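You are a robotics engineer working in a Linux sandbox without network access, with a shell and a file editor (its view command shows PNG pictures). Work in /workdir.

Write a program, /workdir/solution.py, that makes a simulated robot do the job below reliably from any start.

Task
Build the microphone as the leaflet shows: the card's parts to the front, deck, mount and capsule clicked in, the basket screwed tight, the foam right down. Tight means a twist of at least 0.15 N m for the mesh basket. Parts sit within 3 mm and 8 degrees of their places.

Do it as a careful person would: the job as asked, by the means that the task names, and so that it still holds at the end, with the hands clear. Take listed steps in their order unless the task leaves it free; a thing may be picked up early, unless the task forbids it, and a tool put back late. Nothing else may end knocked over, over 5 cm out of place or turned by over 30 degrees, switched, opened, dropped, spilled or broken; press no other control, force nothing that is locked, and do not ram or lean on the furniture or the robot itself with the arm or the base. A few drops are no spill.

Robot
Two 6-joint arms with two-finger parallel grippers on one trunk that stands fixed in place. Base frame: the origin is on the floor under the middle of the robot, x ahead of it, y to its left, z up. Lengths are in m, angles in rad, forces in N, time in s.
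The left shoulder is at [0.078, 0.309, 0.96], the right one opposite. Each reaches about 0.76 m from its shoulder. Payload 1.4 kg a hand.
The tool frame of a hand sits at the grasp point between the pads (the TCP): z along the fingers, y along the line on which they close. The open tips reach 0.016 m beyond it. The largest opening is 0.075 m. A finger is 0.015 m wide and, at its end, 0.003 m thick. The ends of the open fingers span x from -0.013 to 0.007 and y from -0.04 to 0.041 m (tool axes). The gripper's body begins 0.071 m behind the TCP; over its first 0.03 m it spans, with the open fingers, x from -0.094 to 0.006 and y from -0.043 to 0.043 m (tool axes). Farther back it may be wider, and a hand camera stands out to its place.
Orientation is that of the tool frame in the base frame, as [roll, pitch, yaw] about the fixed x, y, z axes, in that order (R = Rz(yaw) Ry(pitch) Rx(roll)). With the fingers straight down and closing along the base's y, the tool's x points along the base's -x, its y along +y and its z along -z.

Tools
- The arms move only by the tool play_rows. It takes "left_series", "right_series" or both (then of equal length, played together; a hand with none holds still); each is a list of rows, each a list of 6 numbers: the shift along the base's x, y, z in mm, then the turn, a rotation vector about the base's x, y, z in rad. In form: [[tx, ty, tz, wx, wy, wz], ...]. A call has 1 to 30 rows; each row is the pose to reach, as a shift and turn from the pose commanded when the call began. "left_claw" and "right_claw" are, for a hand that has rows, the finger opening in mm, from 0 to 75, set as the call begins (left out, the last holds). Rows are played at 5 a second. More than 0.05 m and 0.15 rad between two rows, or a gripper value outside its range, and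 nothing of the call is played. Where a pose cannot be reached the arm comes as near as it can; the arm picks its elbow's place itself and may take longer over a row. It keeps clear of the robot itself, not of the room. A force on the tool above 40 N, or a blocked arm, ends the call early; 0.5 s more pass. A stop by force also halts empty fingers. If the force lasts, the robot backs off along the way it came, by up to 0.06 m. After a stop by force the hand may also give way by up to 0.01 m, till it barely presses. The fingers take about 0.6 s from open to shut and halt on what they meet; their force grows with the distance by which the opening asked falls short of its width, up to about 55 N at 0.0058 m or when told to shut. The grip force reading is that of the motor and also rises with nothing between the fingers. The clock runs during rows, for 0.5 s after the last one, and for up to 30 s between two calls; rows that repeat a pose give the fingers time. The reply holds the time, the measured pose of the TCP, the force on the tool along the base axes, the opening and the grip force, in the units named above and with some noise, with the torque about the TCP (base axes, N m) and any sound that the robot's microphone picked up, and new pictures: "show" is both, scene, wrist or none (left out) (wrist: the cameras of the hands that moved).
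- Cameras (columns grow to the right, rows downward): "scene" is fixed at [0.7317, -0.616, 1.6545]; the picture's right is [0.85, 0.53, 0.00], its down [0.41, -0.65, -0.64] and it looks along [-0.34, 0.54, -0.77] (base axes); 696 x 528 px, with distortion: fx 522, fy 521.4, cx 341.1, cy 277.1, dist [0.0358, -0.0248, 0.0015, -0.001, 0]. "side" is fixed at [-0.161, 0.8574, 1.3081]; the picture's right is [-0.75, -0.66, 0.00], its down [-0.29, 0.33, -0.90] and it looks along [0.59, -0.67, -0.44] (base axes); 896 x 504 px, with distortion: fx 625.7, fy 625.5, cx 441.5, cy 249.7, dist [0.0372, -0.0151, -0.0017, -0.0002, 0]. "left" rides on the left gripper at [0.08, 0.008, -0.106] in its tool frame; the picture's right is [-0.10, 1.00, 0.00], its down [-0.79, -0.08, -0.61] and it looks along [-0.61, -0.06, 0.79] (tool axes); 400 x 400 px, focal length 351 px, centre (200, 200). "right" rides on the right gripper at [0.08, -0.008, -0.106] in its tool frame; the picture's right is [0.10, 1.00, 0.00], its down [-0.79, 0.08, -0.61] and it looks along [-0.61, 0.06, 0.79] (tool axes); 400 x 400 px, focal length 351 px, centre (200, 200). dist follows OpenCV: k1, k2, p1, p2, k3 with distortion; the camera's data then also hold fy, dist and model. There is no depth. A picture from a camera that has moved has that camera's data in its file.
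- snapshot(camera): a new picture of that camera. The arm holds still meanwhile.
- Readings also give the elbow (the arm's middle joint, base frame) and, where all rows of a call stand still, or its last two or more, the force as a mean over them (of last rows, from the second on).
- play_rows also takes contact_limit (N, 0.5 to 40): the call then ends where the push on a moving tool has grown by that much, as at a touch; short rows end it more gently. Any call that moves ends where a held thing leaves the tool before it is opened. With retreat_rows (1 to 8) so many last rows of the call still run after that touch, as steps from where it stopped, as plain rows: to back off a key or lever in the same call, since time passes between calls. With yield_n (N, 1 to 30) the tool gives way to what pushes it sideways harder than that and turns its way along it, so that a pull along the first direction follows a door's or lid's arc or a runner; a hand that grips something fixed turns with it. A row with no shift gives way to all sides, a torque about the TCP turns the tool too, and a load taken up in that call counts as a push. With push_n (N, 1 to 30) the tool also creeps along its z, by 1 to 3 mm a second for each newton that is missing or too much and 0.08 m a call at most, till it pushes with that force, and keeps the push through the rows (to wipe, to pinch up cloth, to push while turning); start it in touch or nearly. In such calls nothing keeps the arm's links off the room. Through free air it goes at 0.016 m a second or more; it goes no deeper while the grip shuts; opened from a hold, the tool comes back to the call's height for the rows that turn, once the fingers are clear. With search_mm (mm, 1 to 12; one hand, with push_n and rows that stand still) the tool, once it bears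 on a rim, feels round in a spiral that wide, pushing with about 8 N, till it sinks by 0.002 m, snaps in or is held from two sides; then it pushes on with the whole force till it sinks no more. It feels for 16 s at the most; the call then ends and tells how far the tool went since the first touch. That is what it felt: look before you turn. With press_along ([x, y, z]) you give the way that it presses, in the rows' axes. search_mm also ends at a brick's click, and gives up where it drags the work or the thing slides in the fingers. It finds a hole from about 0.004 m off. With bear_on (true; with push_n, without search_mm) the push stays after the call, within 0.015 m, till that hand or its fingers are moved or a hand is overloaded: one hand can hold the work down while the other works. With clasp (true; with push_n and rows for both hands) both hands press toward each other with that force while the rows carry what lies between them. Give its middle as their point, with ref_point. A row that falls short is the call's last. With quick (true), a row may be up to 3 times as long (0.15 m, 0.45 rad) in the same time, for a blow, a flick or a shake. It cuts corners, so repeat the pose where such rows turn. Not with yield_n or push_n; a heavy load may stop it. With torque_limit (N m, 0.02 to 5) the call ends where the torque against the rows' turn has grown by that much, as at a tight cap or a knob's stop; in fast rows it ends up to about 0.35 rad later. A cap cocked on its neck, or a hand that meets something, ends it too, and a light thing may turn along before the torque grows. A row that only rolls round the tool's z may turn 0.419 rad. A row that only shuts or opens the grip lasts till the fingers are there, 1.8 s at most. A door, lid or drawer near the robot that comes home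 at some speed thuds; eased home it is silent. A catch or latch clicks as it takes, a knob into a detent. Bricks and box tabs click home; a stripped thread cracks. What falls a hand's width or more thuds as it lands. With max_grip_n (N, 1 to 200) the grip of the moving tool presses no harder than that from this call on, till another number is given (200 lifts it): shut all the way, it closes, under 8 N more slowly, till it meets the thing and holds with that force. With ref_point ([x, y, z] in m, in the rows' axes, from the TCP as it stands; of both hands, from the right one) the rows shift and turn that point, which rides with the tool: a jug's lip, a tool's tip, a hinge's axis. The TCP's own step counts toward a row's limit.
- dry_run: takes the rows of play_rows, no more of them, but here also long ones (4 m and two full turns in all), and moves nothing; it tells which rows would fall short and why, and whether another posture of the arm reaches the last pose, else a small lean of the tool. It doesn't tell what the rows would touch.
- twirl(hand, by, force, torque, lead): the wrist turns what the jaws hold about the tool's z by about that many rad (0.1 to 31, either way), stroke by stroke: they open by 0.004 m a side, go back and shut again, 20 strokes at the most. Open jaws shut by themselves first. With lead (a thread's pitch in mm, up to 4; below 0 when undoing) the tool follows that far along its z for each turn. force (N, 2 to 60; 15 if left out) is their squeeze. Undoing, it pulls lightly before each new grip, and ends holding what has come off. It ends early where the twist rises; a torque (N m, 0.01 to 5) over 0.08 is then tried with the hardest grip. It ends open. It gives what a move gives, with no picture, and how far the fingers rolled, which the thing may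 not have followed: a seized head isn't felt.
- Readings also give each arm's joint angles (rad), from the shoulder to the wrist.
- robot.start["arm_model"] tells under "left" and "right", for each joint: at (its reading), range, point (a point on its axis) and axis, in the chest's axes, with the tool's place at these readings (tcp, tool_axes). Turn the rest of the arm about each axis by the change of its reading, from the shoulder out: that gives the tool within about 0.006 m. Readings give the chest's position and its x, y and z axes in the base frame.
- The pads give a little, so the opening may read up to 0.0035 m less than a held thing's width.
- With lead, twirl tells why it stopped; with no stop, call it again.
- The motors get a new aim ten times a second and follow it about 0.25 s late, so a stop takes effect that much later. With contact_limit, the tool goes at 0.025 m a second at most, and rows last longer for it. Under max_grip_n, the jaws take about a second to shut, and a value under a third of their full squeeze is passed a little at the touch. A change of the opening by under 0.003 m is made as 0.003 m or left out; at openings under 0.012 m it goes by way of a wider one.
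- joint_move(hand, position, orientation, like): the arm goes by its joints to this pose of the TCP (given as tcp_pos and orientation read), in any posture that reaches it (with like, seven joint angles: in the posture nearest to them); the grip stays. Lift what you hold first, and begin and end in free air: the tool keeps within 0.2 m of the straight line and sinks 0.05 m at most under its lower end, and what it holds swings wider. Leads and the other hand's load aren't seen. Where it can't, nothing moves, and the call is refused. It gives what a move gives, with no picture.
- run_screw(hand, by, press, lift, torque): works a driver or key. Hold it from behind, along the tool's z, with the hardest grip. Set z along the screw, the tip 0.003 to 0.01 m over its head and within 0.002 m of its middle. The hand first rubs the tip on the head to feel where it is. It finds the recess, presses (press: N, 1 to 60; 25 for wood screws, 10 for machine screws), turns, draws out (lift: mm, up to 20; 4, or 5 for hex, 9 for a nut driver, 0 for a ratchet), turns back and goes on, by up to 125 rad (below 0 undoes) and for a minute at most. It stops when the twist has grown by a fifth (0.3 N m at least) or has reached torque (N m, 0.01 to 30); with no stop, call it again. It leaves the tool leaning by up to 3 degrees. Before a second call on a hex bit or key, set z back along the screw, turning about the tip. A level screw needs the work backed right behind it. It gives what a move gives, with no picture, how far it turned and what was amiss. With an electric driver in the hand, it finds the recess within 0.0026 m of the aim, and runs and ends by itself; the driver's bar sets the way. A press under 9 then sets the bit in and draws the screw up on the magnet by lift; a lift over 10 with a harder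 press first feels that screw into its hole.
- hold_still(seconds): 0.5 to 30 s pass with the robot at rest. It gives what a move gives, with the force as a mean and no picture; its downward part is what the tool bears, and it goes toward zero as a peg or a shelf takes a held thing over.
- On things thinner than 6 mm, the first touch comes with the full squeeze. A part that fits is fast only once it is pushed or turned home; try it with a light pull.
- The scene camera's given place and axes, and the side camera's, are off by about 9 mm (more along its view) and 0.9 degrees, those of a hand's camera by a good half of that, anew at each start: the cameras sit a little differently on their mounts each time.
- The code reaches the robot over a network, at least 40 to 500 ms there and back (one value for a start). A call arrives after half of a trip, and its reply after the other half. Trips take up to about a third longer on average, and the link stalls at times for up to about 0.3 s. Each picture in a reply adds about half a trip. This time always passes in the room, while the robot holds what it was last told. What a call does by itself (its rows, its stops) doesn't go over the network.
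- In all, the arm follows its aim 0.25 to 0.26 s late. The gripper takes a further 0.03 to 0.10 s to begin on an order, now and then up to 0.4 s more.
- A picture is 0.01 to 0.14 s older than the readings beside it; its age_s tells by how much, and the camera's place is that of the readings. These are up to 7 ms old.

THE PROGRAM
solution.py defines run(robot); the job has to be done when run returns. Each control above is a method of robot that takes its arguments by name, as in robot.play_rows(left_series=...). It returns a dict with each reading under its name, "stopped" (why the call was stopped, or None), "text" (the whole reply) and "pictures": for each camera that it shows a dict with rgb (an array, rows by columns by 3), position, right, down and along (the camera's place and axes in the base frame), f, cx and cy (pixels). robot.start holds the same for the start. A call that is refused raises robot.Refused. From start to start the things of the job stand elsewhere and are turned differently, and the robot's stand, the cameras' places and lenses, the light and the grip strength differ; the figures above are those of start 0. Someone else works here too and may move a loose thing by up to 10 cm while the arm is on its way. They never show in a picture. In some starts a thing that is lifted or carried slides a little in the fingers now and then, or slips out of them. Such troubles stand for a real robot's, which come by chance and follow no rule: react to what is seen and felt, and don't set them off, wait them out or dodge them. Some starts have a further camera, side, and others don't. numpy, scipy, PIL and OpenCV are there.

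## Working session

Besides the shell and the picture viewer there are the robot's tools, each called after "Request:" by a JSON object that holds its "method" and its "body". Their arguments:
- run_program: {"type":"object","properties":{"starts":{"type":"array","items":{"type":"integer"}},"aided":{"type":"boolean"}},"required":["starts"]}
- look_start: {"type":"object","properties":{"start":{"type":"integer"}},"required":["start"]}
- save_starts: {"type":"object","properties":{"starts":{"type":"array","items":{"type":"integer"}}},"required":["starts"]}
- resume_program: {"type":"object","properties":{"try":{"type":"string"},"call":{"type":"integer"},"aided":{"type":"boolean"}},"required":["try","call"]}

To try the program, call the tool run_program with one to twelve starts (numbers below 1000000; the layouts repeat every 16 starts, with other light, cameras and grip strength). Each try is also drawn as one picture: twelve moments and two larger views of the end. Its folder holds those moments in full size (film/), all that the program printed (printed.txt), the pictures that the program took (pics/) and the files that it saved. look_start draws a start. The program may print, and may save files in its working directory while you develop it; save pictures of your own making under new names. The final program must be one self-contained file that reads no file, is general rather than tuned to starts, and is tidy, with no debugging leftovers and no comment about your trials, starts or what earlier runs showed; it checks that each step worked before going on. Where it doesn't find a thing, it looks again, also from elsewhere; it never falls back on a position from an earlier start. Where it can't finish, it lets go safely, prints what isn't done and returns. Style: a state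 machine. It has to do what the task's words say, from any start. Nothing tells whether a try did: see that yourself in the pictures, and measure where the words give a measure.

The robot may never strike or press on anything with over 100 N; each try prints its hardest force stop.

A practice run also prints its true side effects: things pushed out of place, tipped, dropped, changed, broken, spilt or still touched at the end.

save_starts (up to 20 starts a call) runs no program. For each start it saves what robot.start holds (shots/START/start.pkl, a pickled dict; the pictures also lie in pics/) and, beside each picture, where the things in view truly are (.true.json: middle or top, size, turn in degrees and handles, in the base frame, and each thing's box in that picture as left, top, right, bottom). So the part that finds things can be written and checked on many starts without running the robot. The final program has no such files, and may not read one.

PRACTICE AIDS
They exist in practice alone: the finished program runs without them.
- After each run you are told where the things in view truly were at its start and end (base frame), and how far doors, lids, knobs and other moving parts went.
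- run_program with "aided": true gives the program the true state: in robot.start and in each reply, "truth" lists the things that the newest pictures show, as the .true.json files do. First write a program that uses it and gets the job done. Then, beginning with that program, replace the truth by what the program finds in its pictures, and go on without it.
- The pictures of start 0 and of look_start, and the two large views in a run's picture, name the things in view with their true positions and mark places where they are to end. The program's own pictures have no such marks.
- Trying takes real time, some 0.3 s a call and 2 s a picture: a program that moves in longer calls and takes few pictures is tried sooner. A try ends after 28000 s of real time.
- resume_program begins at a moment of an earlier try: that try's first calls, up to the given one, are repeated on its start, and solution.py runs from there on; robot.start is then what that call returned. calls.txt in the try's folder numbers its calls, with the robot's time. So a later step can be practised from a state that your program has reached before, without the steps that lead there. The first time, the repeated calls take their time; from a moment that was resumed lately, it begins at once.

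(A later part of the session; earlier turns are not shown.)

```bash
cd /workdir && cat src/m1_geom.py src/m2_arm.py
```

```text
import itertools

import cv2
import numpy as np
from scipy.spatial import ConvexHull

# ----------------------------------------------------------------------------- rigid motions

X, Y, Z = np.eye(3)
ORIGIN = np.zeros(3)


def norm(v):
    return np.linalg.norm(v, axis=-1)


def unit(v):
    v = np.asarray(v, float)
    return v / np.maximum(norm(v), 1e-12)[..., None]


def rotation(vector):
    """Rotation matrices for rotation vectors."""
    v = np.asarray(vector, float)
    angle = np.maximum(norm(v), 1e-12)[..., None, None]
    cross = np.zeros(v.shape + (3,))
    cross[..., 2, 1], cross[..., 0, 2], cross[..., 1, 0] = v[..., 0], v[..., 1], v[..., 2]
    cross = (cross - np.swapaxes(cross, -1, -2)) / angle
    return np.eye(3) + np.sin(angle) * cross + (1 - np.cos(angle)) * (cross @ cross)


def rotation_vector(R):
    """Rotation vectors for rotation matrices that turn by less than half a turn."""
    v = np.stack([R[..., 2, 1] - R[..., 1, 2], R[..., 0, 2] - R[..., 2, 0], R[..., 1, 0] - R[..., 0, 1]], -1) / 2
    cos = (R[..., 0, 0] + R[..., 1, 1] + R[..., 2, 2] - 1) / 2
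    return unit(v) * np.arctan2(norm(v), cos)[..., None]


def about(axis, angle):
    return rotation(np.asarray(angle, float)[..., None] * axis)


def frame(position=ORIGIN, R=np.eye(3)):
    """Poses as 4 x 4 matrices."""
    position = np.asarray(position, float)
    T = np.zeros(np.broadcast_shapes(position.shape[:-1], R.shape[:-2]) + (4, 4))
    T[..., :3, :3], T[..., :3, 3], T[..., 3, 3] = R, position, 1
    return T


def turned(axis, angle):
    return frame(ORIGIN, about(axis, angle))


def small_motion(x):
    """The pose for a shift x[:3] and a rotation vector x[3:]."""
    return frame(x[..., :3], rotation(x[..., 3:6]))


def inverse(T):
    R = np.swapaxes(T[..., :3, :3], -1, -2)
    return frame(-(R @ T[..., :3, 3:])[..., 0], R)


def transform(T, points):
    return np.asarray(points, float) @ np.swapaxes(T[..., :3, :3], -1, -2) + (
        T[..., None, :3, 3] if np.ndim(points) > 1 else T[..., :3, 3])


def nudged(T, x):
    """T shifted by x[:3] and turned by x[3:] about its own origin, both in the outer axes."""
    return frame(T[..., :3, 3] + x[..., :3], rotation(x[..., 3:]) @ T[..., :3, :3])


def difference(A, B):
    """The nudge that takes B to A."""
    turn = A[..., :3, :3] @ np.swapaxes(B[..., :3, :3], -1, -2)
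    return np.concatenate([A[..., :3, 3] - B[..., :3, 3], rotation_vector(turn)], -1)


def shifted(T, shift):
    return frame(T[..., :3, 3] + shift, T[..., :3, :3])


def wrapped(angle, period=2 * np.pi):
    return (angle + period / 2) % period - period / 2


def heading(v):
    return np.arctan2(v[..., 1], v[..., 0])


def grid(*axes):
    """All combinations of the values on the axes, one flat array for each axis."""
    return [a.ravel() for a in np.meshgrid(*axes, indexing="ij")]


# ----------------------------------------------------------------------------- kinematics

HANDS = ("left", "right")
SHOULDER = {"left": np.array([0.06, 0.3, 0.96]), "right": np.array([0.06, -0.3, 0.96])}
JOINT_SIGN = {"left": np.array([-1., 1, 1, 1, -1, -1]), "right": np.ones(6)}
SHOULDER_REACH, UPPER_ARM, WRIST_LINK = 0.02, 0.264, 0.074
FOREARM = np.array([0.245, 0, 0.06])
WRIST_TO_TCP = np.array([0.044, 0, 0.1663])
FINGERS_DOWN = np.diag([-1., 1, -1])
JOINT_LOW = np.array([-2.3, -1.4, 0.42, -1.47, -1.35, -1.99])
JOINT_HIGH = np.array([2.3, 1.95, 2.92, 1.47, 1.35, 1.99])


def chain(q):
    """Tool pose, joint places and joint axes in the shoulder's frame."""
    q = np.asarray(q, float)
    R1 = about(Z, q[..., 0])
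    pitch = np.cumsum(q[..., 1:4], -1) - np.array([0, 0.5, 1]) * np.pi
    R2, R3, R4 = np.moveaxis(R1[..., None, :, :] @ about(Y, pitch), -3, 0)
    p2 = R1[..., 0] * SHOULDER_REACH
    p3 = p2 + R2[..., 2] * UPPER_ARM
    p4 = p3 + R3 @ FOREARM
    p5 = p4 - R4[..., 2] * WRIST_LINK
    R = R4 @ about(X, -q[..., 4]) @ about(Z, -q[..., 5]) @ FINGERS_DOWN
    places = np.stack([0 * p2, p2, p3, p4, p5, p5], -2)
    axes = np.stack([R1[..., 2], R1[..., 1], R1[..., 1], R1[..., 1], -R4[..., 0], R[..., 2]], -2)
    return frame(p5 + R @ WRIST_TO_TCP, R), places, axes


def jacobian(q, point=ORIGIN):
    """Shift of a point of the tool, and its turn, for each joint's turn."""
    tool, places, axes = chain(q)
    lever = (tool[..., :3, 3] + tool[..., :3, :3] @ point)[..., None, :] - places
    return np.swapaxes(np.concatenate([np.cross(axes, lever), axes], -1), -1, -2)


def solve_joints(T):
    """Joint angles for tool poses in the shoulder's frame; NaN where the arm is too short."""
    wrist = T[..., :3, 3] - T[..., :3, :3] @ WRIST_TO_TCP
    q1 = heading(wrist)
    M = about(Z, -q1) @ T[..., :3, :3] @ FINGERS_DOWN
    q5 = np.arcsin(np.clip(M[..., 1, 2], -1, 1))
    q6 = np.arctan2(-M[..., 1, 0], M[..., 1, 1])
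    pitch = np.arctan2(M[..., 0, 2], M[..., 2, 2])
    out = norm(wrist[..., :2]) - SHOULDER_REACH + WRIST_LINK * np.sin(pitch)
    up = wrist[..., 2] + WRIST_LINK * np.cos(pitch)
    forearm = norm(FOREARM)
    cos = (out ** 2 + up ** 2 - UPPER_ARM ** 2 - forearm ** 2) / (2 * UPPER_ARM * forearm)
    bend = np.where(np.abs(cos) < 1, np.arccos(np.clip(cos, -1, 1)), np.nan)
    q2 = np.arctan2(out, up) - np.arctan2(forearm * np.sin(bend), UPPER_ARM + forearm * np.cos(bend))
    q3 = bend + np.arctan2(FOREARM[2], FOREARM[0])
    return np.stack([q1, q2, q3, pitch + np.pi - q2 - q3, q5, q6], -1)


def tool_axes(azimuth, tilt, roll=0.0):
    """Fingers tilted from straight down toward the azimuth, then rolled about themselves."""
    return about(Z, azimuth) @ about(Y, -np.asarray(tilt)) @ FINGERS_DOWN @ about(Z, roll)


# ----------------------------------------------------------------------------- the arms

STIFFNESS = np.array([80., 80, 80, 10, 10, 10])
FRICTION_LAG = np.array([5., 20, 20, 21, 18, 16]) * 1e-3
BACKLASH = np.array([2.7, 1.6, 0.7, 2.0, 2.2, 1.2]) * 1e-3
HAND_MASS_CENTRE = np.array([-0.03, 0, -0.1])
WIDE_OPEN = 0.075

# What the readings leave out: joint offsets, the shoulder's and the camera's seats, and sag.
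ARM_ERROR_MEAN = np.r_[np.zeros(10), -0.008, np.zeros(7), 0.028, 0.0, 0.125, 0.15, 0.15]
ARM_ERROR_SPREAD = np.r_[0.02, 0.02, 0.02, 0.045, 0.035, 0.035, [0.006] * 3, 0.006, 0.01, 0.002,
                         [0.005] * 3, [0.008] * 3, 0.02, 0.015, 0.05, 0.04, 0.03]


class Trouble(Exception):
    """A step did not work out."""


class Unknown:
    """A Gaussian belief about some numbers, with the best guess in value."""

    def __init__(self, spread, mean=0.0):
        self.root = np.diag(spread)
        self.mean = np.zeros(len(spread)) + mean
        self.value = self.mean.copy()


def bent_joints(motors, slack, errors):
    """True joint angles for motor angles, given the slack in the gears and the arm's errors."""
    tool, places, axes = chain(motors)
    levers = transform(tool, HAND_MASS_CENTRE)[..., None, :] - places
    load = (axes * np.cross(levers, -Z)).sum(-1)
    return motors + slack + errors[..., :6] + load * np.insert(errors[..., 18:], 0, 0, -1)


class Arm:
    """One arm: its readings, its last command and the calibration that links them to the room."""

    def __init__(self, hand, reply):
        self.hand = hand
        self.errors = Unknown(ARM_ERROR_SPREAD, ARM_ERROR_MEAN)
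        self.slack = np.zeros(6)
        self.motors = self.command = self._read_motors(reply)
        self.read(reply)
        picture = reply["pictures"][hand]
        camera = frame(picture["position"], np.array([picture[k] for k in ("right", "down", "along")]).T)
        self.mount = inverse(self.nominal_pose(self.motors)) @ camera
        self.held = None

    def _read_motors(self, reply):
        q = np.array(reply[self.hand + "_joint angles"])[[0, 1, 3, 4, 5, 6]]
        q = (q - [0, 0, 0, 0, np.pi / 2, 0]) * JOINT_SIGN[self.hand]
        roll, pitch, yaw = reply[self.hand + "_orientation"]
        pose = frame(reply[self.hand + "_tcp_pos"], about(Z, yaw) @ about(Y, pitch) @ about(X, roll))
        weight = np.array([7., 7, 7, 1, 1, 1])
        A = np.vstack([jacobian(q) * weight[:, None], np.eye(6)])
        b = np.r_[difference(pose, self.nominal_pose(q)) * weight, np.zeros(6)]
        return q + np.linalg.lstsq(A, b, rcond=None)[0]

    def read(self, reply, passed=()):
        """Take in a reply; passed holds the motor angles on the way there."""
        motors = self._read_motors(reply)
        for step in np.diff([self.motors, *passed, motors], axis=0):
            self.slack = np.clip(self.slack - step, -BACKLASH, BACKLASH)
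        self.motors = motors
        self.opening = reply[self.hand + "_grip_width"]
        self.force = np.array(reply[self.hand + "_contact_force"])
        self.torque = np.array(reply[self.hand + "_wrist_torque"])

    def nominal_pose(self, motors):
        return shifted(chain(motors)[0], SHOULDER[self.hand])

    def base(self, errors=None):
        errors = self.errors.value if errors is None else errors
        return shifted(small_motion(errors[..., 6:12]), SHOULDER[self.hand])

    def camera_seat(self, errors=None):
        errors = self.errors.value if errors is None else errors
        return self.mount @ small_motion(errors[..., 12:18])

    def joints(self):
        return bent_joints(self.motors, self.slack, self.errors.value)

    def pose(self, q=None):
        return self.base() @ chain(self.joints() if q is None else q)[0]

    def motors_for(self, q):
        motors = q - self.errors.value[:6]
        return motors - (bent_joints(motors, 0, self.errors.value) - q)

    def solve(self, poses):
        """True joint angles for tool poses, and how far they stay within the joints' ranges."""
        q = solve_joints(inverse(self.base()) @ poses)
        motors = q - self.errors.value[:6]
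        room = np.minimum(motors - JOINT_LOW, JOINT_HIGH - motors).min(-1)
        return np.nan_to_num(q), np.nan_to_num(room, nan=-1.0)


class Rig:
    """Both arms, driven in joint space through the robot's pose rows."""

    def __init__(self, robot):
        self.robot = robot
        self.reply = robot.start
        self.arms = {hand: Arm(hand, robot.start) for hand in HANDS}

    def other(self, arm):
        return next(a for a in self.arms.values() if a is not arm)

    def call(self, control, passed=None, **arguments):
        self.reply = getattr(self.robot, control)(**arguments)
        for arm in self.arms.values():
            arm.read(self.reply, (passed or {}).get(arm.hand, ()))
        return self.reply

    def synchronise(self, arm):
        """Make the robot's idea of the commanded pose the same as this program's."""
        motors = np.clip(arm.motors, JOINT_LOW - 0.04, JOINT_HIGH + 0.04)
        T = arm.nominal_pose(motors)
        angles = [np.arctan2(T[2, 1], T[2, 2]), -np.arcsin(T[2, 0]), np.arctan2(T[1, 0], T[0, 0])]
        self.call("joint_move", hand=arm.hand, position=T[:3, 3].tolist(), orientation=[float(a) for a in angles],
                  like=list(self.reply[arm.hand + "_joint angles"]))
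        arm.command = motors

    def play(self, arm, commands, expected=None, **options):
        """Play motor commands, one for each row. Returns why the robot stopped early, or None."""
        commands = np.clip(commands, JOINT_LOW - 0.04, JOINT_HIGH + 0.04)
        rows, marks = [arm.command], [0]
        for command in commands:
            step = difference(arm.nominal_pose(command), arm.nominal_pose(rows[-1]))
            parts = 1 + int(max(norm(step[:3]) / 0.042, norm(step[3:]) / 0.13))
            rows.extend(np.linspace(rows[-1], command, parts + 1)[1:])
            marks.append(len(rows) - 1)
        for first in range(1, len(rows), 30):
            batch = np.array(rows[first:first + 30])
            series = difference(arm.nominal_pose(batch), arm.nominal_pose(arm.command)) * [1e3, 1e3, 1e3, 1, 1, 1]
            passed = [] if expected is None else [m for m, k in zip(expected, marks[1:]) if first <= k < first + 30]
            reply = self.call("play_rows", {arm.hand: passed}, **{arm.hand + "_series": series.tolist()}, **options)
            arm.command = batch[-1]
            if reply["stopped"] or "out of reach" in reply["text"]:
                arm.command = arm.motors
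                return reply["stopped"] or "out of reach"
        return None

    def follow(self, arm, path, **options):
        """Move along true joint angles, leading each joint by what its friction holds back."""
        path = np.asarray(path)
        steps = np.diff([arm.joints(), *path], axis=0)
        way = np.sign(steps) * (np.abs(steps).sum(0) > 0.002)
        motors = arm.motors_for(path) + way * BACKLASH
        commands = motors + way * FRICTION_LAG
        return self.play(arm, [*commands, commands[-1], motors[-1]], motors[:-1], **options)

    def grip(self, arm, opening, force=200, rows=3):
        options = {arm.hand + "_claw": float(np.clip(opening, 0, WIDE_OPEN) * 1e3), "max_grip_n": force}
        return self.play(arm, [arm.command] * rows, **options)

    def photograph(self, *arms):
        """New pictures from these arms' cameras."""
        rows = {arm.hand + "_series": [[0.0] * 6] for arm in arms}
        return self.call("play_rows", show="wrist", **rows)["pictures"]
```

```bash
cd /workdir && cat src/m3_plan.py src/m4_shapes.py
```

```text
# ----------------------------------------------------------------------------- keeping clear

TABLE, MAT = 0.76, 0.769
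FINGER_TIP, FINGER_FRONT = 0.0162, 0.0068
FINGER_LEVELS = np.array([FINGER_TIP, 0.008, -0.001, -0.01, -0.023, -0.037, -0.052, -0.066])


class Block:
    """A box, or a cylinder about its z axis, that is in the way."""

    def __init__(self, pose, half, round_=False):
        self.pose, self.half, self.round = pose, np.asarray(half, float), round_

    def distance(self, points):
        local = np.abs((points - self.pose[:3, 3]) @ self.pose[:3, :3])
        if self.round:
            beyond = np.stack([norm(local[..., :2]), local[..., 2]], -1) - self.half[1:]
        else:
            beyond = local - self.half
        return norm(np.maximum(beyond, 0)) + np.minimum(beyond.max(-1), 0)


def box_between(low, high, pose=np.eye(4)):
    low, high = np.array(low), np.array(high)
    return Block(pose @ frame((low + high) / 2), (high - low) / 2)


ROBOT_STAND = [box_between((-0.15, -0.45, 0), (0.13, 0.45, 0.91)), Block(frame((0, 0, 1)), (0.06, 0.06, 1), True)]
TABLE_TOP = box_between((0.2, -1, 0), (1.2, 1, TABLE))


def finger_back(z):
    return -0.0067 - 0.695 * (FINGER_TIP - z)


def finger_thickness(z):
    return np.interp(z, [-0.064, -0.0097, FINGER_TIP], [0.0295, 0.007, 0.0025])


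def finger_balls(opening):
    """Points on the edges and faces of both fingers, as balls of no size in the tool frame."""
    balls = []
    for z, side in itertools.product(FINGER_LEVELS, (-1, 1)):
        inner, outer = side * opening / 2, side * (opening / 2 + finger_thickness(z))
        balls += [(x, inner, z, 0) for x in np.linspace(finger_back(z), FINGER_FRONT, 3 if z > -0.02 else 5)]
        balls += [(FINGER_FRONT, outer, z, 0), (finger_back(z), (inner + outer) / 2, z, 0)]
    return np.array(balls)


def hand_balls(arm):
    """Balls that cover the gripper's body and its camera, in the tool frame."""
    camera = transform(arm.mount, [0, 0, -0.011])
    balls = [(x, y, -0.087, 0.018) for x in (-0.08, -0.055, -0.03, -0.006) for y in (-0.04, -0.013, 0.013, 0.04)]
    balls += [(-0.044, 0, z, 0.042) for z in (-0.12, -0.15)] + [(*camera, 0.032)]
    balls += [(*point, 0.017) for point in np.linspace([-0.005, 0, -0.15], camera, 4)[:-1]]
    return np.array(balls)


def placed_balls(arm, q, balls):
    """Centres and radii of the given tool-frame balls, followed by those that cover the arm's links."""
    tool, places, _ = chain(q)
    links = [places[..., a, None, :] + (places[..., b, None, :] - places[..., a, None, :]) * t[:, None]
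             for a, b, t in ((1, 2, np.linspace(0.3, 1, 4)), (2, 3, np.linspace(0.2, 1, 5)), (3, 4, np.ones(1)))]
    centres = np.concatenate([transform(tool, balls[:, :3]), *links], -2)
    return transform(arm.base(), centres), np.r_[balls[:, 3], [0.05] * 7, [0.043] * 3]


class Space:
    """The room as one arm meets it, with a given finger opening and load."""

    def __init__(self, arm, blocks, other=None, opening=None, load=None):
        self.arm, self.blocks = arm, blocks
        self.balls = np.vstack([finger_balls(arm.opening if opening is None else opening), hand_balls(arm)]
                               + ([] if load is None else [load]))
        self.other = other

    def clearance(self, q):
        q = np.asarray(q)
        if q.ndim > 1 and len(q) > 1000:
            return np.concatenate([self.clearance(part) for part in np.array_split(q, 1 + len(q) // 1000)])
        centres, radii = placed_balls(self.arm, q, self.balls)
        gap = np.min([(block.distance(centres) - radii).min(-1) for block in self.blocks], 0)
        outer = centres[..., :-10, :]
        for block in ROBOT_STAND:
            gap = np.minimum(gap, (block.distance(outer) - radii[:-10]).min(-1))
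        own = norm(outer[..., ::3, None, :] - centres[..., None, -10:-3, :]) - radii[:-10:3, None] - radii[-10:-3]
        gap = np.minimum(gap, own.min((-1, -2)) + 0.01)
        if self.other is not None:
            coarse = (radii > 0) | (np.arange(len(radii)) % 3 == 0)
            a, b = centres[..., coarse, :], self.other[0]
            apart = np.sqrt(np.maximum((a * a).sum(-1)[..., None] + (b * b).sum(-1) - 2 * a @ b.T, 0))
            gap = np.minimum(gap, (apart - radii[coarse, None] - self.other[1]).min((-1, -2)) - 0.012)
        return gap

    def is_free(self, a, b, margin):
        """Whether the straight joint path keeps the margin, which may be less close to its ends."""
        t = np.linspace(0, 1, 3 + int(travel(a, b) / 0.014))
        gaps = self.clearance(a + (b - a) * t[:, None])
        along = t * travel(a, b)
        needed = np.minimum(margin, np.minimum(gaps[0] + 0.2 * along, gaps[-1] + 0.2 * along[::-1]) - 0.002)
        return bool(np.all(gaps >= needed))

    def route(self, start, goal, margin=0.025):
        """Corners of a free joint path from start to goal, or None."""
        if self.is_free(start, goal, margin):
            return [start, goal]
        random = np.random.default_rng(0)
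        lift = np.array([0, -0.35, 0, 0.1, 0, 0])
        for spread in (0.12, 0.25, 0.45):
            share = random.uniform(0, 1, (250, 1))
            vias = start + (goal - start) * share + random.normal(size=(250, 6)) * spread
            vias = vias + lift * random.uniform(0, 5 * spread, (250, 1))
            vias = np.clip(vias, JOINT_LOW + 0.08, JOINT_HIGH - 0.08)
            vias = vias[self.clearance(vias) > margin + 0.003]
            vias = vias[np.argsort(travel(start, vias) + travel(vias, goal))][:30]
            outward, inward = [], []
            for via in vias:
                leaves, arrives = self.is_free(start, via, margin), self.is_free(via, goal, margin)
                if leaves and arrives:
                    return [start, via, goal]
                outward += [via] * leaves
                inward += [via] * arrives
            for a, b in itertools.product(outward[:5], inward[:5]):
                if self.is_free(a, b, margin):
                    return [start, a, b, goal]
        return None


def travel(a, b):
    """Roughly how far the hand goes between two sets of joint angles."""
    return norm((np.asarray(b) - a) * [0.5, 0.5, 0.42, 0.26, 0.2, 0.13])


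def sampled(corners, step):
    """A joint path cut into rows, slower at both ends."""
    lengths = np.r_[0, np.cumsum([travel(a, b) for a, b in zip(corners, corners[1:])])]
    t = np.linspace(0, 1, 3 + int(1.3 * lengths[-1] / step))[1:]
    along = (0.4 * t + 0.6 * t * t * (3 - 2 * t)) * lengths[-1]
    return np.stack([np.interp(along, lengths, column) for column in np.transpose(corners)], -1)


def camera_poses(arm, target, distances, pixel, count=1500):
    """Reachable joint angles at which the hand's camera has the target at that pixel, and the lines of sight."""
    random = np.random.default_rng(1)
    azimuth = heading(target - SHOULDER[arm.hand]) + random.uniform(-1.2, 1.2, count)
    axes = tool_axes(azimuth, random.uniform(-0.5, 1.6, count), random.uniform(-1.5, 1.5, count))
    seat = arm.camera_seat()
    ray = seat[:3, :3] @ unit([*((np.array(pixel) - 200) / 351), 1])
    spot = seat[:3, 3] + ray * random.uniform(*distances, (count, 1))
    q, room = arm.solve(frame(target - (axes @ spot[..., None])[..., 0], axes))
    return q[room > 0.05], (axes @ ray)[room > 0.05]


# ----------------------------------------------------------------------------- shapes

# Colours as log(red/green), log(blue/green), log(brightness) and local contrast, taken against
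# the mat's colour: their middle and their spread.
COLOURS = {
    "any": None,
    "mat": ((0, 0, 0.15, 0.02), (0.07, 0.07, 0.3, 0.04)),
    "wood": ((0.1, -0.35, 0.6, 0.2), (0.12, 0.15, 0.45, 0.25)),
    "table": ((0.42, -0.33, 0.3, 0.02), (0.1, 0.09, 0.35, 0.05)),
    "finger": ((-0.05, -0.05, -0.7, 0.04), (0.12, 0.1, 0.5, 0.12)),
    "black": ((0, -0.05, -0.6, 0.08), (0.15, 0.12, 0.5, 0.15)),
    "green": ((-0.7, -0.45, -0.3, 0.1), (0.3, 0.2, 0.5, 0.15)),
    "blue": ((-0.45, 0.55, -0.1, 0.06), (0.2, 0.2, 0.5, 0.12)),
    "orange": ((0.6, -0.85, 0.1, 0.15), (0.2, 0.35, 0.5, 0.2)),
    "red": ((1.0, -0.1, 0, 0.06), (0.3, 0.15, 0.5, 0.15)),
    "brass": ((0.2, -0.8, -0.2, 0.25), (0.25, 0.45, 0.7, 0.25)),
    "steel": ((0.15, -0.2, 0, 0.25), (0.25, 0.25, 0.8, 0.25)),
    "mesh": ((0.05, -0.15, -0.5, 0.4), (0.2, 0.2, 0.7, 0.2)),
    "white": ((0, -0.15, 0.5, 0.2), (0.12, 0.15, 0.5, 0.2)),
    "yellow": ((0.05, -1.0, 0.3, 0.25), (0.15, 0.4, 0.5, 0.2)),
}
MATERIALS = list(COLOURS)


class Solid:
    """A convex solid, kept as its planes and as points along its edges."""

    def __init__(self, material, corners, spacing=0.0015):
        corners = np.unique(np.round(corners, 7), axis=0)
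        hull = ConvexHull(corners)
        self.material = MATERIALS.index(material)
        self.corners = corners
        self.centre = (corners.min(0) + corners.max(0)) / 2
        self.radius = norm(corners - self.centre).max()
        self.planes = hull.equations[np.unique(np.round(hull.equations * [1, 1, 1, 30], 3), True, axis=0)[1]]
        face, side = np.nonzero(hull.neighbors > np.arange(len(hull.neighbors))[:, None])
        normals = np.stack([hull.equations[face, :3], hull.equations[hull.neighbors[face, side], :3]], 1)
        a, b = (corners[hull.simplices[face, (side + k) % 3]] for k in (1, 2))
        counts = np.ceil(norm(b - a) / spacing).astype(int) * (norm(normals[:, 0] - normals[:, 1]) > 0.01)
        edge = np.repeat(np.arange(len(a)), counts)
        share = (np.arange(len(edge)) - (np.cumsum(counts) - counts)[edge] + 0.5) / counts[edge]
        self.points = a[edge] + (b - a)[edge] * share[:, None]
        self.tangents, self.normals = unit(b - a)[edge], normals[edge]
        self.sharp = (self.normals[:, 0] * self.normals[:, 1]).sum(1) < 0.85

    def outline(self, eye):
        """Points and directions of the edges that show from the eye."""
        facing = (self.normals * (eye - self.points)[:, None]).sum(2) > 0
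        shown = (facing[:, 0] != facing[:, 1]) | (facing[:, 0] & self.sharp)
        return self.points[shown], self.tangents[shown]

    def hit(self, eye, rays):
        """How far along each ray the solid begins, and its normal there."""
        rate = rays @ self.planes[:, :3].T
        reach = -(self.planes[:, :3] @ eye + self.planes[:, 3]) / np.where(np.abs(rate) < 1e-9, 1e-9, rate)
        entering = np.where(rate < 0, reach, -np.inf)
        enter, leave = entering.max(1), np.where(rate < 0, np.inf, reach).min(1)
        return np.where((enter < leave) & (enter > 0), enter, np.inf), self.planes[entering.argmax(1), :3]


def cuboid(material, x, y, z, spacing=0.0015):
    """A box between the given limits in mm; a single number stands for its negative and itself."""
    limits = [(-a, a) if np.isscalar(a) else a for a in (x, y, z)]
    return Solid(material, np.array(list(itertools.product(*limits))) / 1e3, spacing)


def lathed(material, profile, pose=np.eye(4), sides=40):
    """The solid that a profile of (radius, height) in mm sweeps about the z axis of a pose."""
    angle = np.arange(sides) * 2 * np.pi / sides
    rings = [np.c_[r * np.cos(angle), r * np.sin(angle), np.full(sides, z)] for r, z in profile]
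    return Solid(material, transform(pose, np.vstack(rings) / 1e3))


def drum(material, radius, low, high, pose=np.eye(4), sides=40):
    return lathed(material, [(radius, low), (radius, high)], pose, sides)


def finger_shape(side):
    """One finger with its pad in the plane y = 0."""
    def section(z):
        return [(FINGER_FRONT, 0, z), (FINGER_FRONT, side * finger_thickness(z), z),
                (finger_back(z), 0, z), (finger_back(z), side * 0.002, z)]
    return [Solid("finger", section(a) + section(b)) for a, b in ((FINGER_TIP, -0.0097), (-0.0097, -0.064))]


FINGERS = {side: finger_shape(side) for side in (-1, 1)}
MAT_HALF = np.array([0.094, 0.274])
MAT_GRID = np.array([0.047, 0.04893])
BOARD = [cuboid("mat", 93.6, 273.9, (-1, 0), 0.006), cuboid("wood", 100, 280, (-9, -0.05), 0.3)]
```

```bash
cd /workdir && cat src/m5_vision.py
```

```text
# ----------------------------------------------------------------------------- pictures

LOWEST_ROW = 316
WOBBLE = np.r_[[0.0006] * 3, [0.002] * 3]


class Placed:
    """Something whose pose follows from unknowns; shape lists its solids."""

    def __init__(self, place, unknowns=(), shape=(), name=""):
        self.place, self.unknowns, self.shape, self.name = place, list(unknowns), shape, name

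    def pose(self):
        return self.place(*(u.value for u in self.unknowns))

    def linearised(self, columns, size):
        """The pose, and its twist about the room's origin for each standardised unknown in columns."""
        pose, twists = self.pose(), np.zeros((6, size))
        for k, unknown in enumerate(self.unknowns):
            if unknown in columns:
                values = [u.value for u in self.unknowns]
                values[k] = unknown.value + unknown.root.T * 1e-3
                change = difference(self.place(*values), pose) * 1e3
                change[:, :3] += np.cross(pose[:3, 3], change[:, 3:])
                twists[:, columns[unknown]] += change.T
        return pose, twists


def fixed(pose, shape, name=""):
    return Placed(lambda: pose, (), shape, name)


def loose(pose, shape, spread, name="", pivot=ORIGIN):
    """A thing near a pose, free to shift and to turn about its pivot by the spreads, in the room's axes."""
    middle = pose @ frame(pivot)
    return Placed(lambda x: nudged(middle, x) @ frame(-pivot), [Unknown(np.maximum(spread, 1e-6))], shape, name)


class Stance(Placed):
    """Where a hand was when a reply came."""

    def __init__(self, arm):
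        motors, slack = arm.motors, arm.slack

        def place(errors, wobble):
            return arm.base(errors) @ chain(bent_joints(motors, slack, errors))[0] @ small_motion(wobble)

        super().__init__(place, [arm.errors, Unknown(WOBBLE)])
        self.arm, self.opening = arm, arm.opening

    def carrying(self, local, unknowns=(), shape=(), name=""):
        """Something that rides on this hand; local gives its pose in the tool frame."""
        count = len(self.unknowns)
        return Placed(lambda *v: self.place(*v[:count]) @ local(*v[count:]), [*self.unknowns, *unknowns], shape, name)

    def fingers(self):
        return [self.carrying(lambda s=side: frame(Y * s * self.opening / 2), (), FINGERS[side], "finger")
                for side in FINGERS]


class View:
    """A hand camera's picture."""

    def __init__(self, stance, picture, tint):
        self.stance, self.focal = stance, picture["f"]
        self.centre = np.array([picture["cx"], picture["cy"]]) - 0.5
        self.camera = stance.carrying(stance.arm.camera_seat, [stance.arm.errors])
        self.rgb = picture["rgb"]
        self.balance(tint)

    def balance(self, tint):
        """Take colours against the mat's tint, and brightness against the picture's own."""
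        rgb = self.rgb.astype(np.float32)
        self.image = cv2.GaussianBlur(rgb / np.float32(tint * np.median(rgb[:250, :, 1])), (0, 0), 0.55)
        soft = cv2.GaussianBlur(self.image, (0, 0), 0.6) + np.float32(0.06)
        light = np.log(soft.mean(2))
        contrast = np.sqrt(cv2.blur((light - cv2.blur(light, (7, 7))) ** 2, (5, 5)))
        self.colours = np.dstack([np.log(soft[..., 0] / soft[..., 1]), np.log(soft[..., 2] / soft[..., 1]),
                                  light, contrast])
        self._misfits = {}

    def misfit(self, material):
        """How many spreads, squared, each pixel's hue lies from a material's."""
        if material not in self._misfits:
            middle, spread = np.float32(COLOURS[MATERIALS[material]])[:, :3]
            self._misfits[material] = (((self.colours[..., :3] - middle) / spread) ** 2).sum(2)
        return self._misfits[material]

    def likeness(self, materials, pixels):
        """How well the pixels in each row suit that row's material, from 0 to 1."""
        result = np.ones(pixels.shape[:-1], np.float32)
        for material in set(materials) - {0}:
            rows = materials == material
            result[rows] = 1 / (1 + (read_pixels(self.misfit(material), pixels[rows]) / 7) ** 2)
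        return result

    def project(self, local):
        return local[..., :2] / np.maximum(local[..., 2:], 1e-3) * self.focal + self.centre

    def rays(self, pixels):
        return np.concatenate([(pixels - self.centre) / self.focal, np.ones(pixels.shape[:-1] + (1,))], -1)

    def shows(self, pixels, border=3):
        return (pixels > border).all(-1) & (pixels[..., 0] < 399 - border) & (pixels[..., 1] < LOWEST_ROW)


def read_pixels(image, pixels):
    pixels = pixels.astype(np.float32)
    return cv2.remap(image, pixels[..., 0], pixels[..., 1], cv2.INTER_LINEAR, borderMode=cv2.BORDER_REPLICATE)


def cast(rays, scene):
    """Depth, thing number, material and normal at which rays from the camera first meet a scene of (shape, pose)."""
    depth, thing = np.full(len(rays), np.inf), np.full(len(rays), -1)
    material, normal = np.zeros(len(rays), int), np.zeros((len(rays), 3))
    directions = unit(rays)
    for number, (shape, pose) in enumerate(scene):
        eye = inverse(pose)[:3, 3]
        for solid in shape:
            centre = transform(pose, solid.centre)
            near = np.nonzero(centre @ centre - np.maximum(directions @ centre, 0) ** 2 <= solid.radius ** 2)[0]
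            if len(near):
                reach, normals = solid.hit(eye, rays[near] @ pose[:3, :3])
                first = reach < depth[near]
                near = near[first]
                depth[near], thing[near], material[near] = reach[first], number, solid.material
                normal[near] = normals[first] @ pose[:3, :3].T
    return depth, thing, material, normal


class Traces:
    """Points of one thing in one view, each with the places across its edge where the picture has a like edge."""

    def __init__(self, view, thing, points, across, places, weights):
        self.view, self.thing = view, thing
        self.points, self.across, self.places, self.weights = points, across, places, weights

    def errors(self, local):
        return (self.view.project(local) * self.across).sum(1)[:, None] - self.places

    def support(self, local, width):
        return self.weights * np.exp(-0.5 * (self.errors(local) / width) ** 2)


def strongest_peaks(profiles, offsets, weights, count):
    """Offsets and weights of the weightiest local maxima in each row of profiles."""
    before, middle, after = profiles[:, :-2], profiles[:, 1:-1], profiles[:, 2:]
    weights = weights[:, 1:-1] * ((middle > before) & (middle >= after))
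    places = offsets[1:-1] + (offsets[1] - offsets[0]) / 2 * (before - after) / np.minimum(before + after - 2 * middle, -1e-9)
    best = np.argsort(-weights, 1)[:, :count]
    return np.take_along_axis(places, best, 1), np.take_along_axis(weights, best, 1)


def image_directions(view, local, tangents):
    pixels = view.project(local)
    along = unit(view.project(local + tangents * 1e-4) - pixels)
    return pixels, along, along[:, ::-1] * [-1, 1]


def trace_edges(view, thing, scene, number, reach):
    """Match the visible edges of the scene's thing with this number, up to reach pixels away."""
    shape, pose = scene[number]
    eye = inverse(pose)[:3, 3]
    points, tangents = map(np.vstack, zip(*(solid.outline(eye) for solid in shape[:1 if shape is BOARD else None])))
    local = transform(pose, points)
    pixels, along, across = image_directions(view, local, tangents @ pose[:3, :3].T)
    keep = np.nonzero(view.shows(pixels) & (local[:, 2] > 0.03))[0]
    if len(keep) < 3:
        return None
    keep = keep[cast(view.rays(pixels[keep]), scene)[0] > local[keep, 2] - 0.0004]
    cells = np.c_[np.round(pixels[keep] / 3), np.round(heading(along[keep]) % np.pi)]
    keep = keep[np.unique(cells, True, axis=0)[1]]
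    one, two = (cast(view.rays(pixels[keep] + across[keep] * s), scene) for s in (-1.2, 1.2))
    plain = (one[1] == two[1]) & (one[2] == two[2])
    worth = np.where(plain, 0.4 * (norm(one[3] - two[3]) > 0.5), 1.0) * ((one[1] == number) | (two[1] == number))
    if shape is BOARD:
        worth *= (one[1] == number) & (two[1] == number)
    keep, sides, worth = keep[worth > 0], (one[2][worth > 0], two[2][worth > 0]), worth[worth > 0]
    if len(keep) < 3:
        return None
    pixels, along, across = pixels[keep], along[keep], across[keep]
    step = 0.5 if reach < 10 else 1.0
    offsets = np.arange(-reach, reach + 0.1, step)
    line = pixels[:, None] + across[:, None] * offsets[:, None]

    def strip(shift):
        return sum(read_pixels(view.image, line + (across * shift + along * t)[:, None]) for t in (-1.5, 0, 1.5)) / 3

    low, high = strip(-0.6), strip(0.6)
    change = norm(high - low)
    strength = change / (norm(high + low) / 2 + 0.5)
    weights = strength ** 2 / (strength ** 2 + 0.05 ** 2) * view.shows(line, 1) * worth[:, None]
    for side, shift in zip(sides, (-2, 2)):
        weights = weights * (0.05 + 0.95 * view.likeness(side, line + across[:, None] * shift))
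    places, weights = strongest_peaks(change, offsets, weights, 4)
    return Traces(view, thing, points[keep], across, places + (pixels * across).sum(1)[:, None], weights)


def trace_grid(view, board, scene, number, reach):
    """Match the faint lines that are printed on the mat."""
    lengthwise = [(i * MAT_GRID[0], y, 0, 0, 1, 0) for i in (-1, 0, 1) for y in (np.arange(-10, 10) + 0.5) * MAT_GRID[1] / 2]
    crosswise = [(x, j * MAT_GRID[1], 0, 1, 0, 0) for j in range(-5, 6) for x in (np.arange(-4, 4) + 0.5) * MAT_GRID[0] / 2]
    points, tangents = np.hsplit(np.array(lengthwise + crosswise), 2)
    pose = scene[number][1]
    local = transform(pose, points)
    pixels, along, across = image_directions(view, local, tangents @ pose[:3, :3].T)
    keep = view.shows(pixels, 12) & (local[:, 2] > 0.03) & (local[:, 2] < 0.45)
    keep[keep] = cast(view.rays(pixels[keep]), scene)[1] == number
    if keep.sum() < 3:
        return None
    pixels, along, across = pixels[keep], along[keep], across[keep]
    offsets = np.arange(-reach - 3, reach + 3.1, 0.5)
    line = pixels[:, None] + across[:, None] * offsets[:, None]
    light = np.array([read_pixels(view.image, line + along[:, None] * t).mean(2) for t in range(-8, 9)])
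    even = (light.max((0, 2)) < 1.35 * light.min((0, 2))) & (view.likeness(np.ones(len(line), int), line).min(1) > 0.4)
    profile = np.log(light.mean(0) + 1e-3)
    ridge = profile[:, 4:-4] - np.maximum(profile[:, :-8], profile[:, 8:])
    weights = np.clip(ridge / 0.02, 0, 1) ** 2 * even[:, None]
    places, weights = strongest_peaks(profile[:, 4:-4], offsets[4:-4], weights, 2)
    return Traces(view, board, points[keep], across, places + (pixels * across).sum(1)[:, None], weights)


def scene_in(view, things):
    to_camera = inverse(view.camera.pose())
    return [(thing.shape, to_camera @ thing.pose()) for thing in things]


class Fit:
    """Adjusts unknowns until the edges of things lie on the edges in the pictures.

    sights lists (view, things to match, things that only hide); stages lists how far to look, in pixels.
    """

    def __init__(self, sights, unknowns, stages):
        self.unknowns = list(dict.fromkeys(unknowns))
        ends = np.cumsum([len(u.mean) for u in self.unknowns])
        self.columns = {u: slice(end - len(u.mean), end) for u, end in zip(self.unknowns, ends)}
        self.z = np.concatenate([np.linalg.solve(u.root, u.value - u.mean) for u in self.unknowns])
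        for reach in stages:
            self.traces = []
            for view, matched, hiding in sights:
                scene = scene_in(view, [*matched, *hiding])
                for number, thing in enumerate(matched):
                    self.traces.append(trace_edges(view, thing, scene, number, reach))
                    if thing.shape is BOARD and reach < 7:
                        self.traces.append(trace_grid(view, thing, scene, number, reach))
            self.traces = [t for t in self.traces if t is not None]
            for width in np.maximum(reach * np.array([0.5, 0.35, 0.25, 0.2]), 0.6):
                self._improve(width)

    def equations(self, width):
        """For each trace: its points' weights and errors, and how the errors change with the points and the unknowns."""
        linear = {}
        for trace in self.traces:
            for item in (trace.view.camera, trace.thing):
                if item not in linear:
                    linear[item] = item.linearised(self.columns, len(self.z))
            (camera, camera_twists), (pose, twists) = linear[trace.view.camera], linear[trace.thing]
            points = transform(pose, trace.points)
            local = transform(inverse(camera), points)
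            support = trace.support(local, width)
            total = support.sum(1) + 1e-9
            error = (support * trace.errors(local)).sum(1) / total
            weight = total / (total + 0.15) / (3 * width ** 2)
            weight /= 1 + weight.sum() * width ** 2 / 60
            slope = np.c_[trace.across, -(trace.across * local[:, :2]).sum(1) / local[:, 2]]
            slope = slope * (trace.view.focal / local[:, 2:]) @ camera[:3, :3].T
            yield weight, error, slope, np.c_[slope, np.cross(points, slope)] @ (twists - camera_twists)

    def _improve(self, width):
        self.information, pull = np.eye(len(self.z)), self.z.copy()
        for weight, error, _, rows in self.equations(width):
            self.information += rows.T @ (rows * weight[:, None])
            pull += rows.T @ (weight * error)
        self.z -= np.linalg.solve(self.information, pull)
        for unknown, columns in self.columns.items():
            unknown.value = unknown.mean + unknown.root @ self.z[columns]

    def agreement(self, thing, view=None):
        """The share of a thing's edge points that found their edge, and their number."""
        found = [t.support(transform(inverse(t.view.camera.pose()) @ thing.pose(), t.points), 1.0).max(1) > 0.12
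                 for t in self.traces if t.thing is thing and view in (None, t.view)]
        found = np.concatenate(found + [np.zeros(0)])
        return found.sum() / max(len(found), 1), len(found)

    def learn(self, *unknowns):
        """Let the result be the new belief about these unknowns."""
        covariance = np.linalg.inv(self.information)
        for unknown in unknowns:
            columns = self.columns[unknown]
            unknown.mean = unknown.value.copy()
            unknown.root = unknown.root @ np.linalg.cholesky(covariance[columns, columns])


def find_board(views):
    """A rough pose of the mat, from the ground that has its colour."""
    xs, ys = np.arange(0.15, 0.8, 0.005), np.arange(-0.7, 0.6, 0.005)
    x, y = grid(xs, ys)
    votes = np.zeros(len(x))
    for view in views:
        local = transform(inverse(view.camera.pose()), np.c_[x, y, np.full(len(x), MAT)])
        pixels = view.project(local)
        seen = np.nonzero(view.shows(pixels) & (local[:, 2] > 0.05) & (local[:, 2] < 0.8))[0]
        seen = seen[cast(view.rays(pixels[seen]), scene_in(view, view.stance.fingers()))[1] < 0]
        mat, table = (view.likeness(np.full(len(seen), MATERIALS.index(name)), pixels[seen, None])[:, 0]
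                      for name in ("mat", "table"))
        votes[seen] += 1.0 * (mat > 0.6) - (table > 0.6) - 0.1
    votes = np.float32(votes.reshape(len(xs), len(ys)))
    best = []
    for yaw in np.radians(np.arange(-12, 13, 2)):
        a, b = grid(np.arange(-36, 37) * 0.005, np.arange(-64, 65) * 0.005)
        inside = (np.abs(np.c_[a, b] @ about(Z, yaw)[:2, :2]) < MAT_HALF).all(1)
        score = cv2.filter2D(votes, -1, np.float32(inside.reshape(73, 129)), borderType=cv2.BORDER_CONSTANT)
        best.append((score.max(), yaw, score.argmax()))
    score, yaw, k = max(best)
    return frame((x[k], y[k], MAT), about(Z, yaw)), score
```

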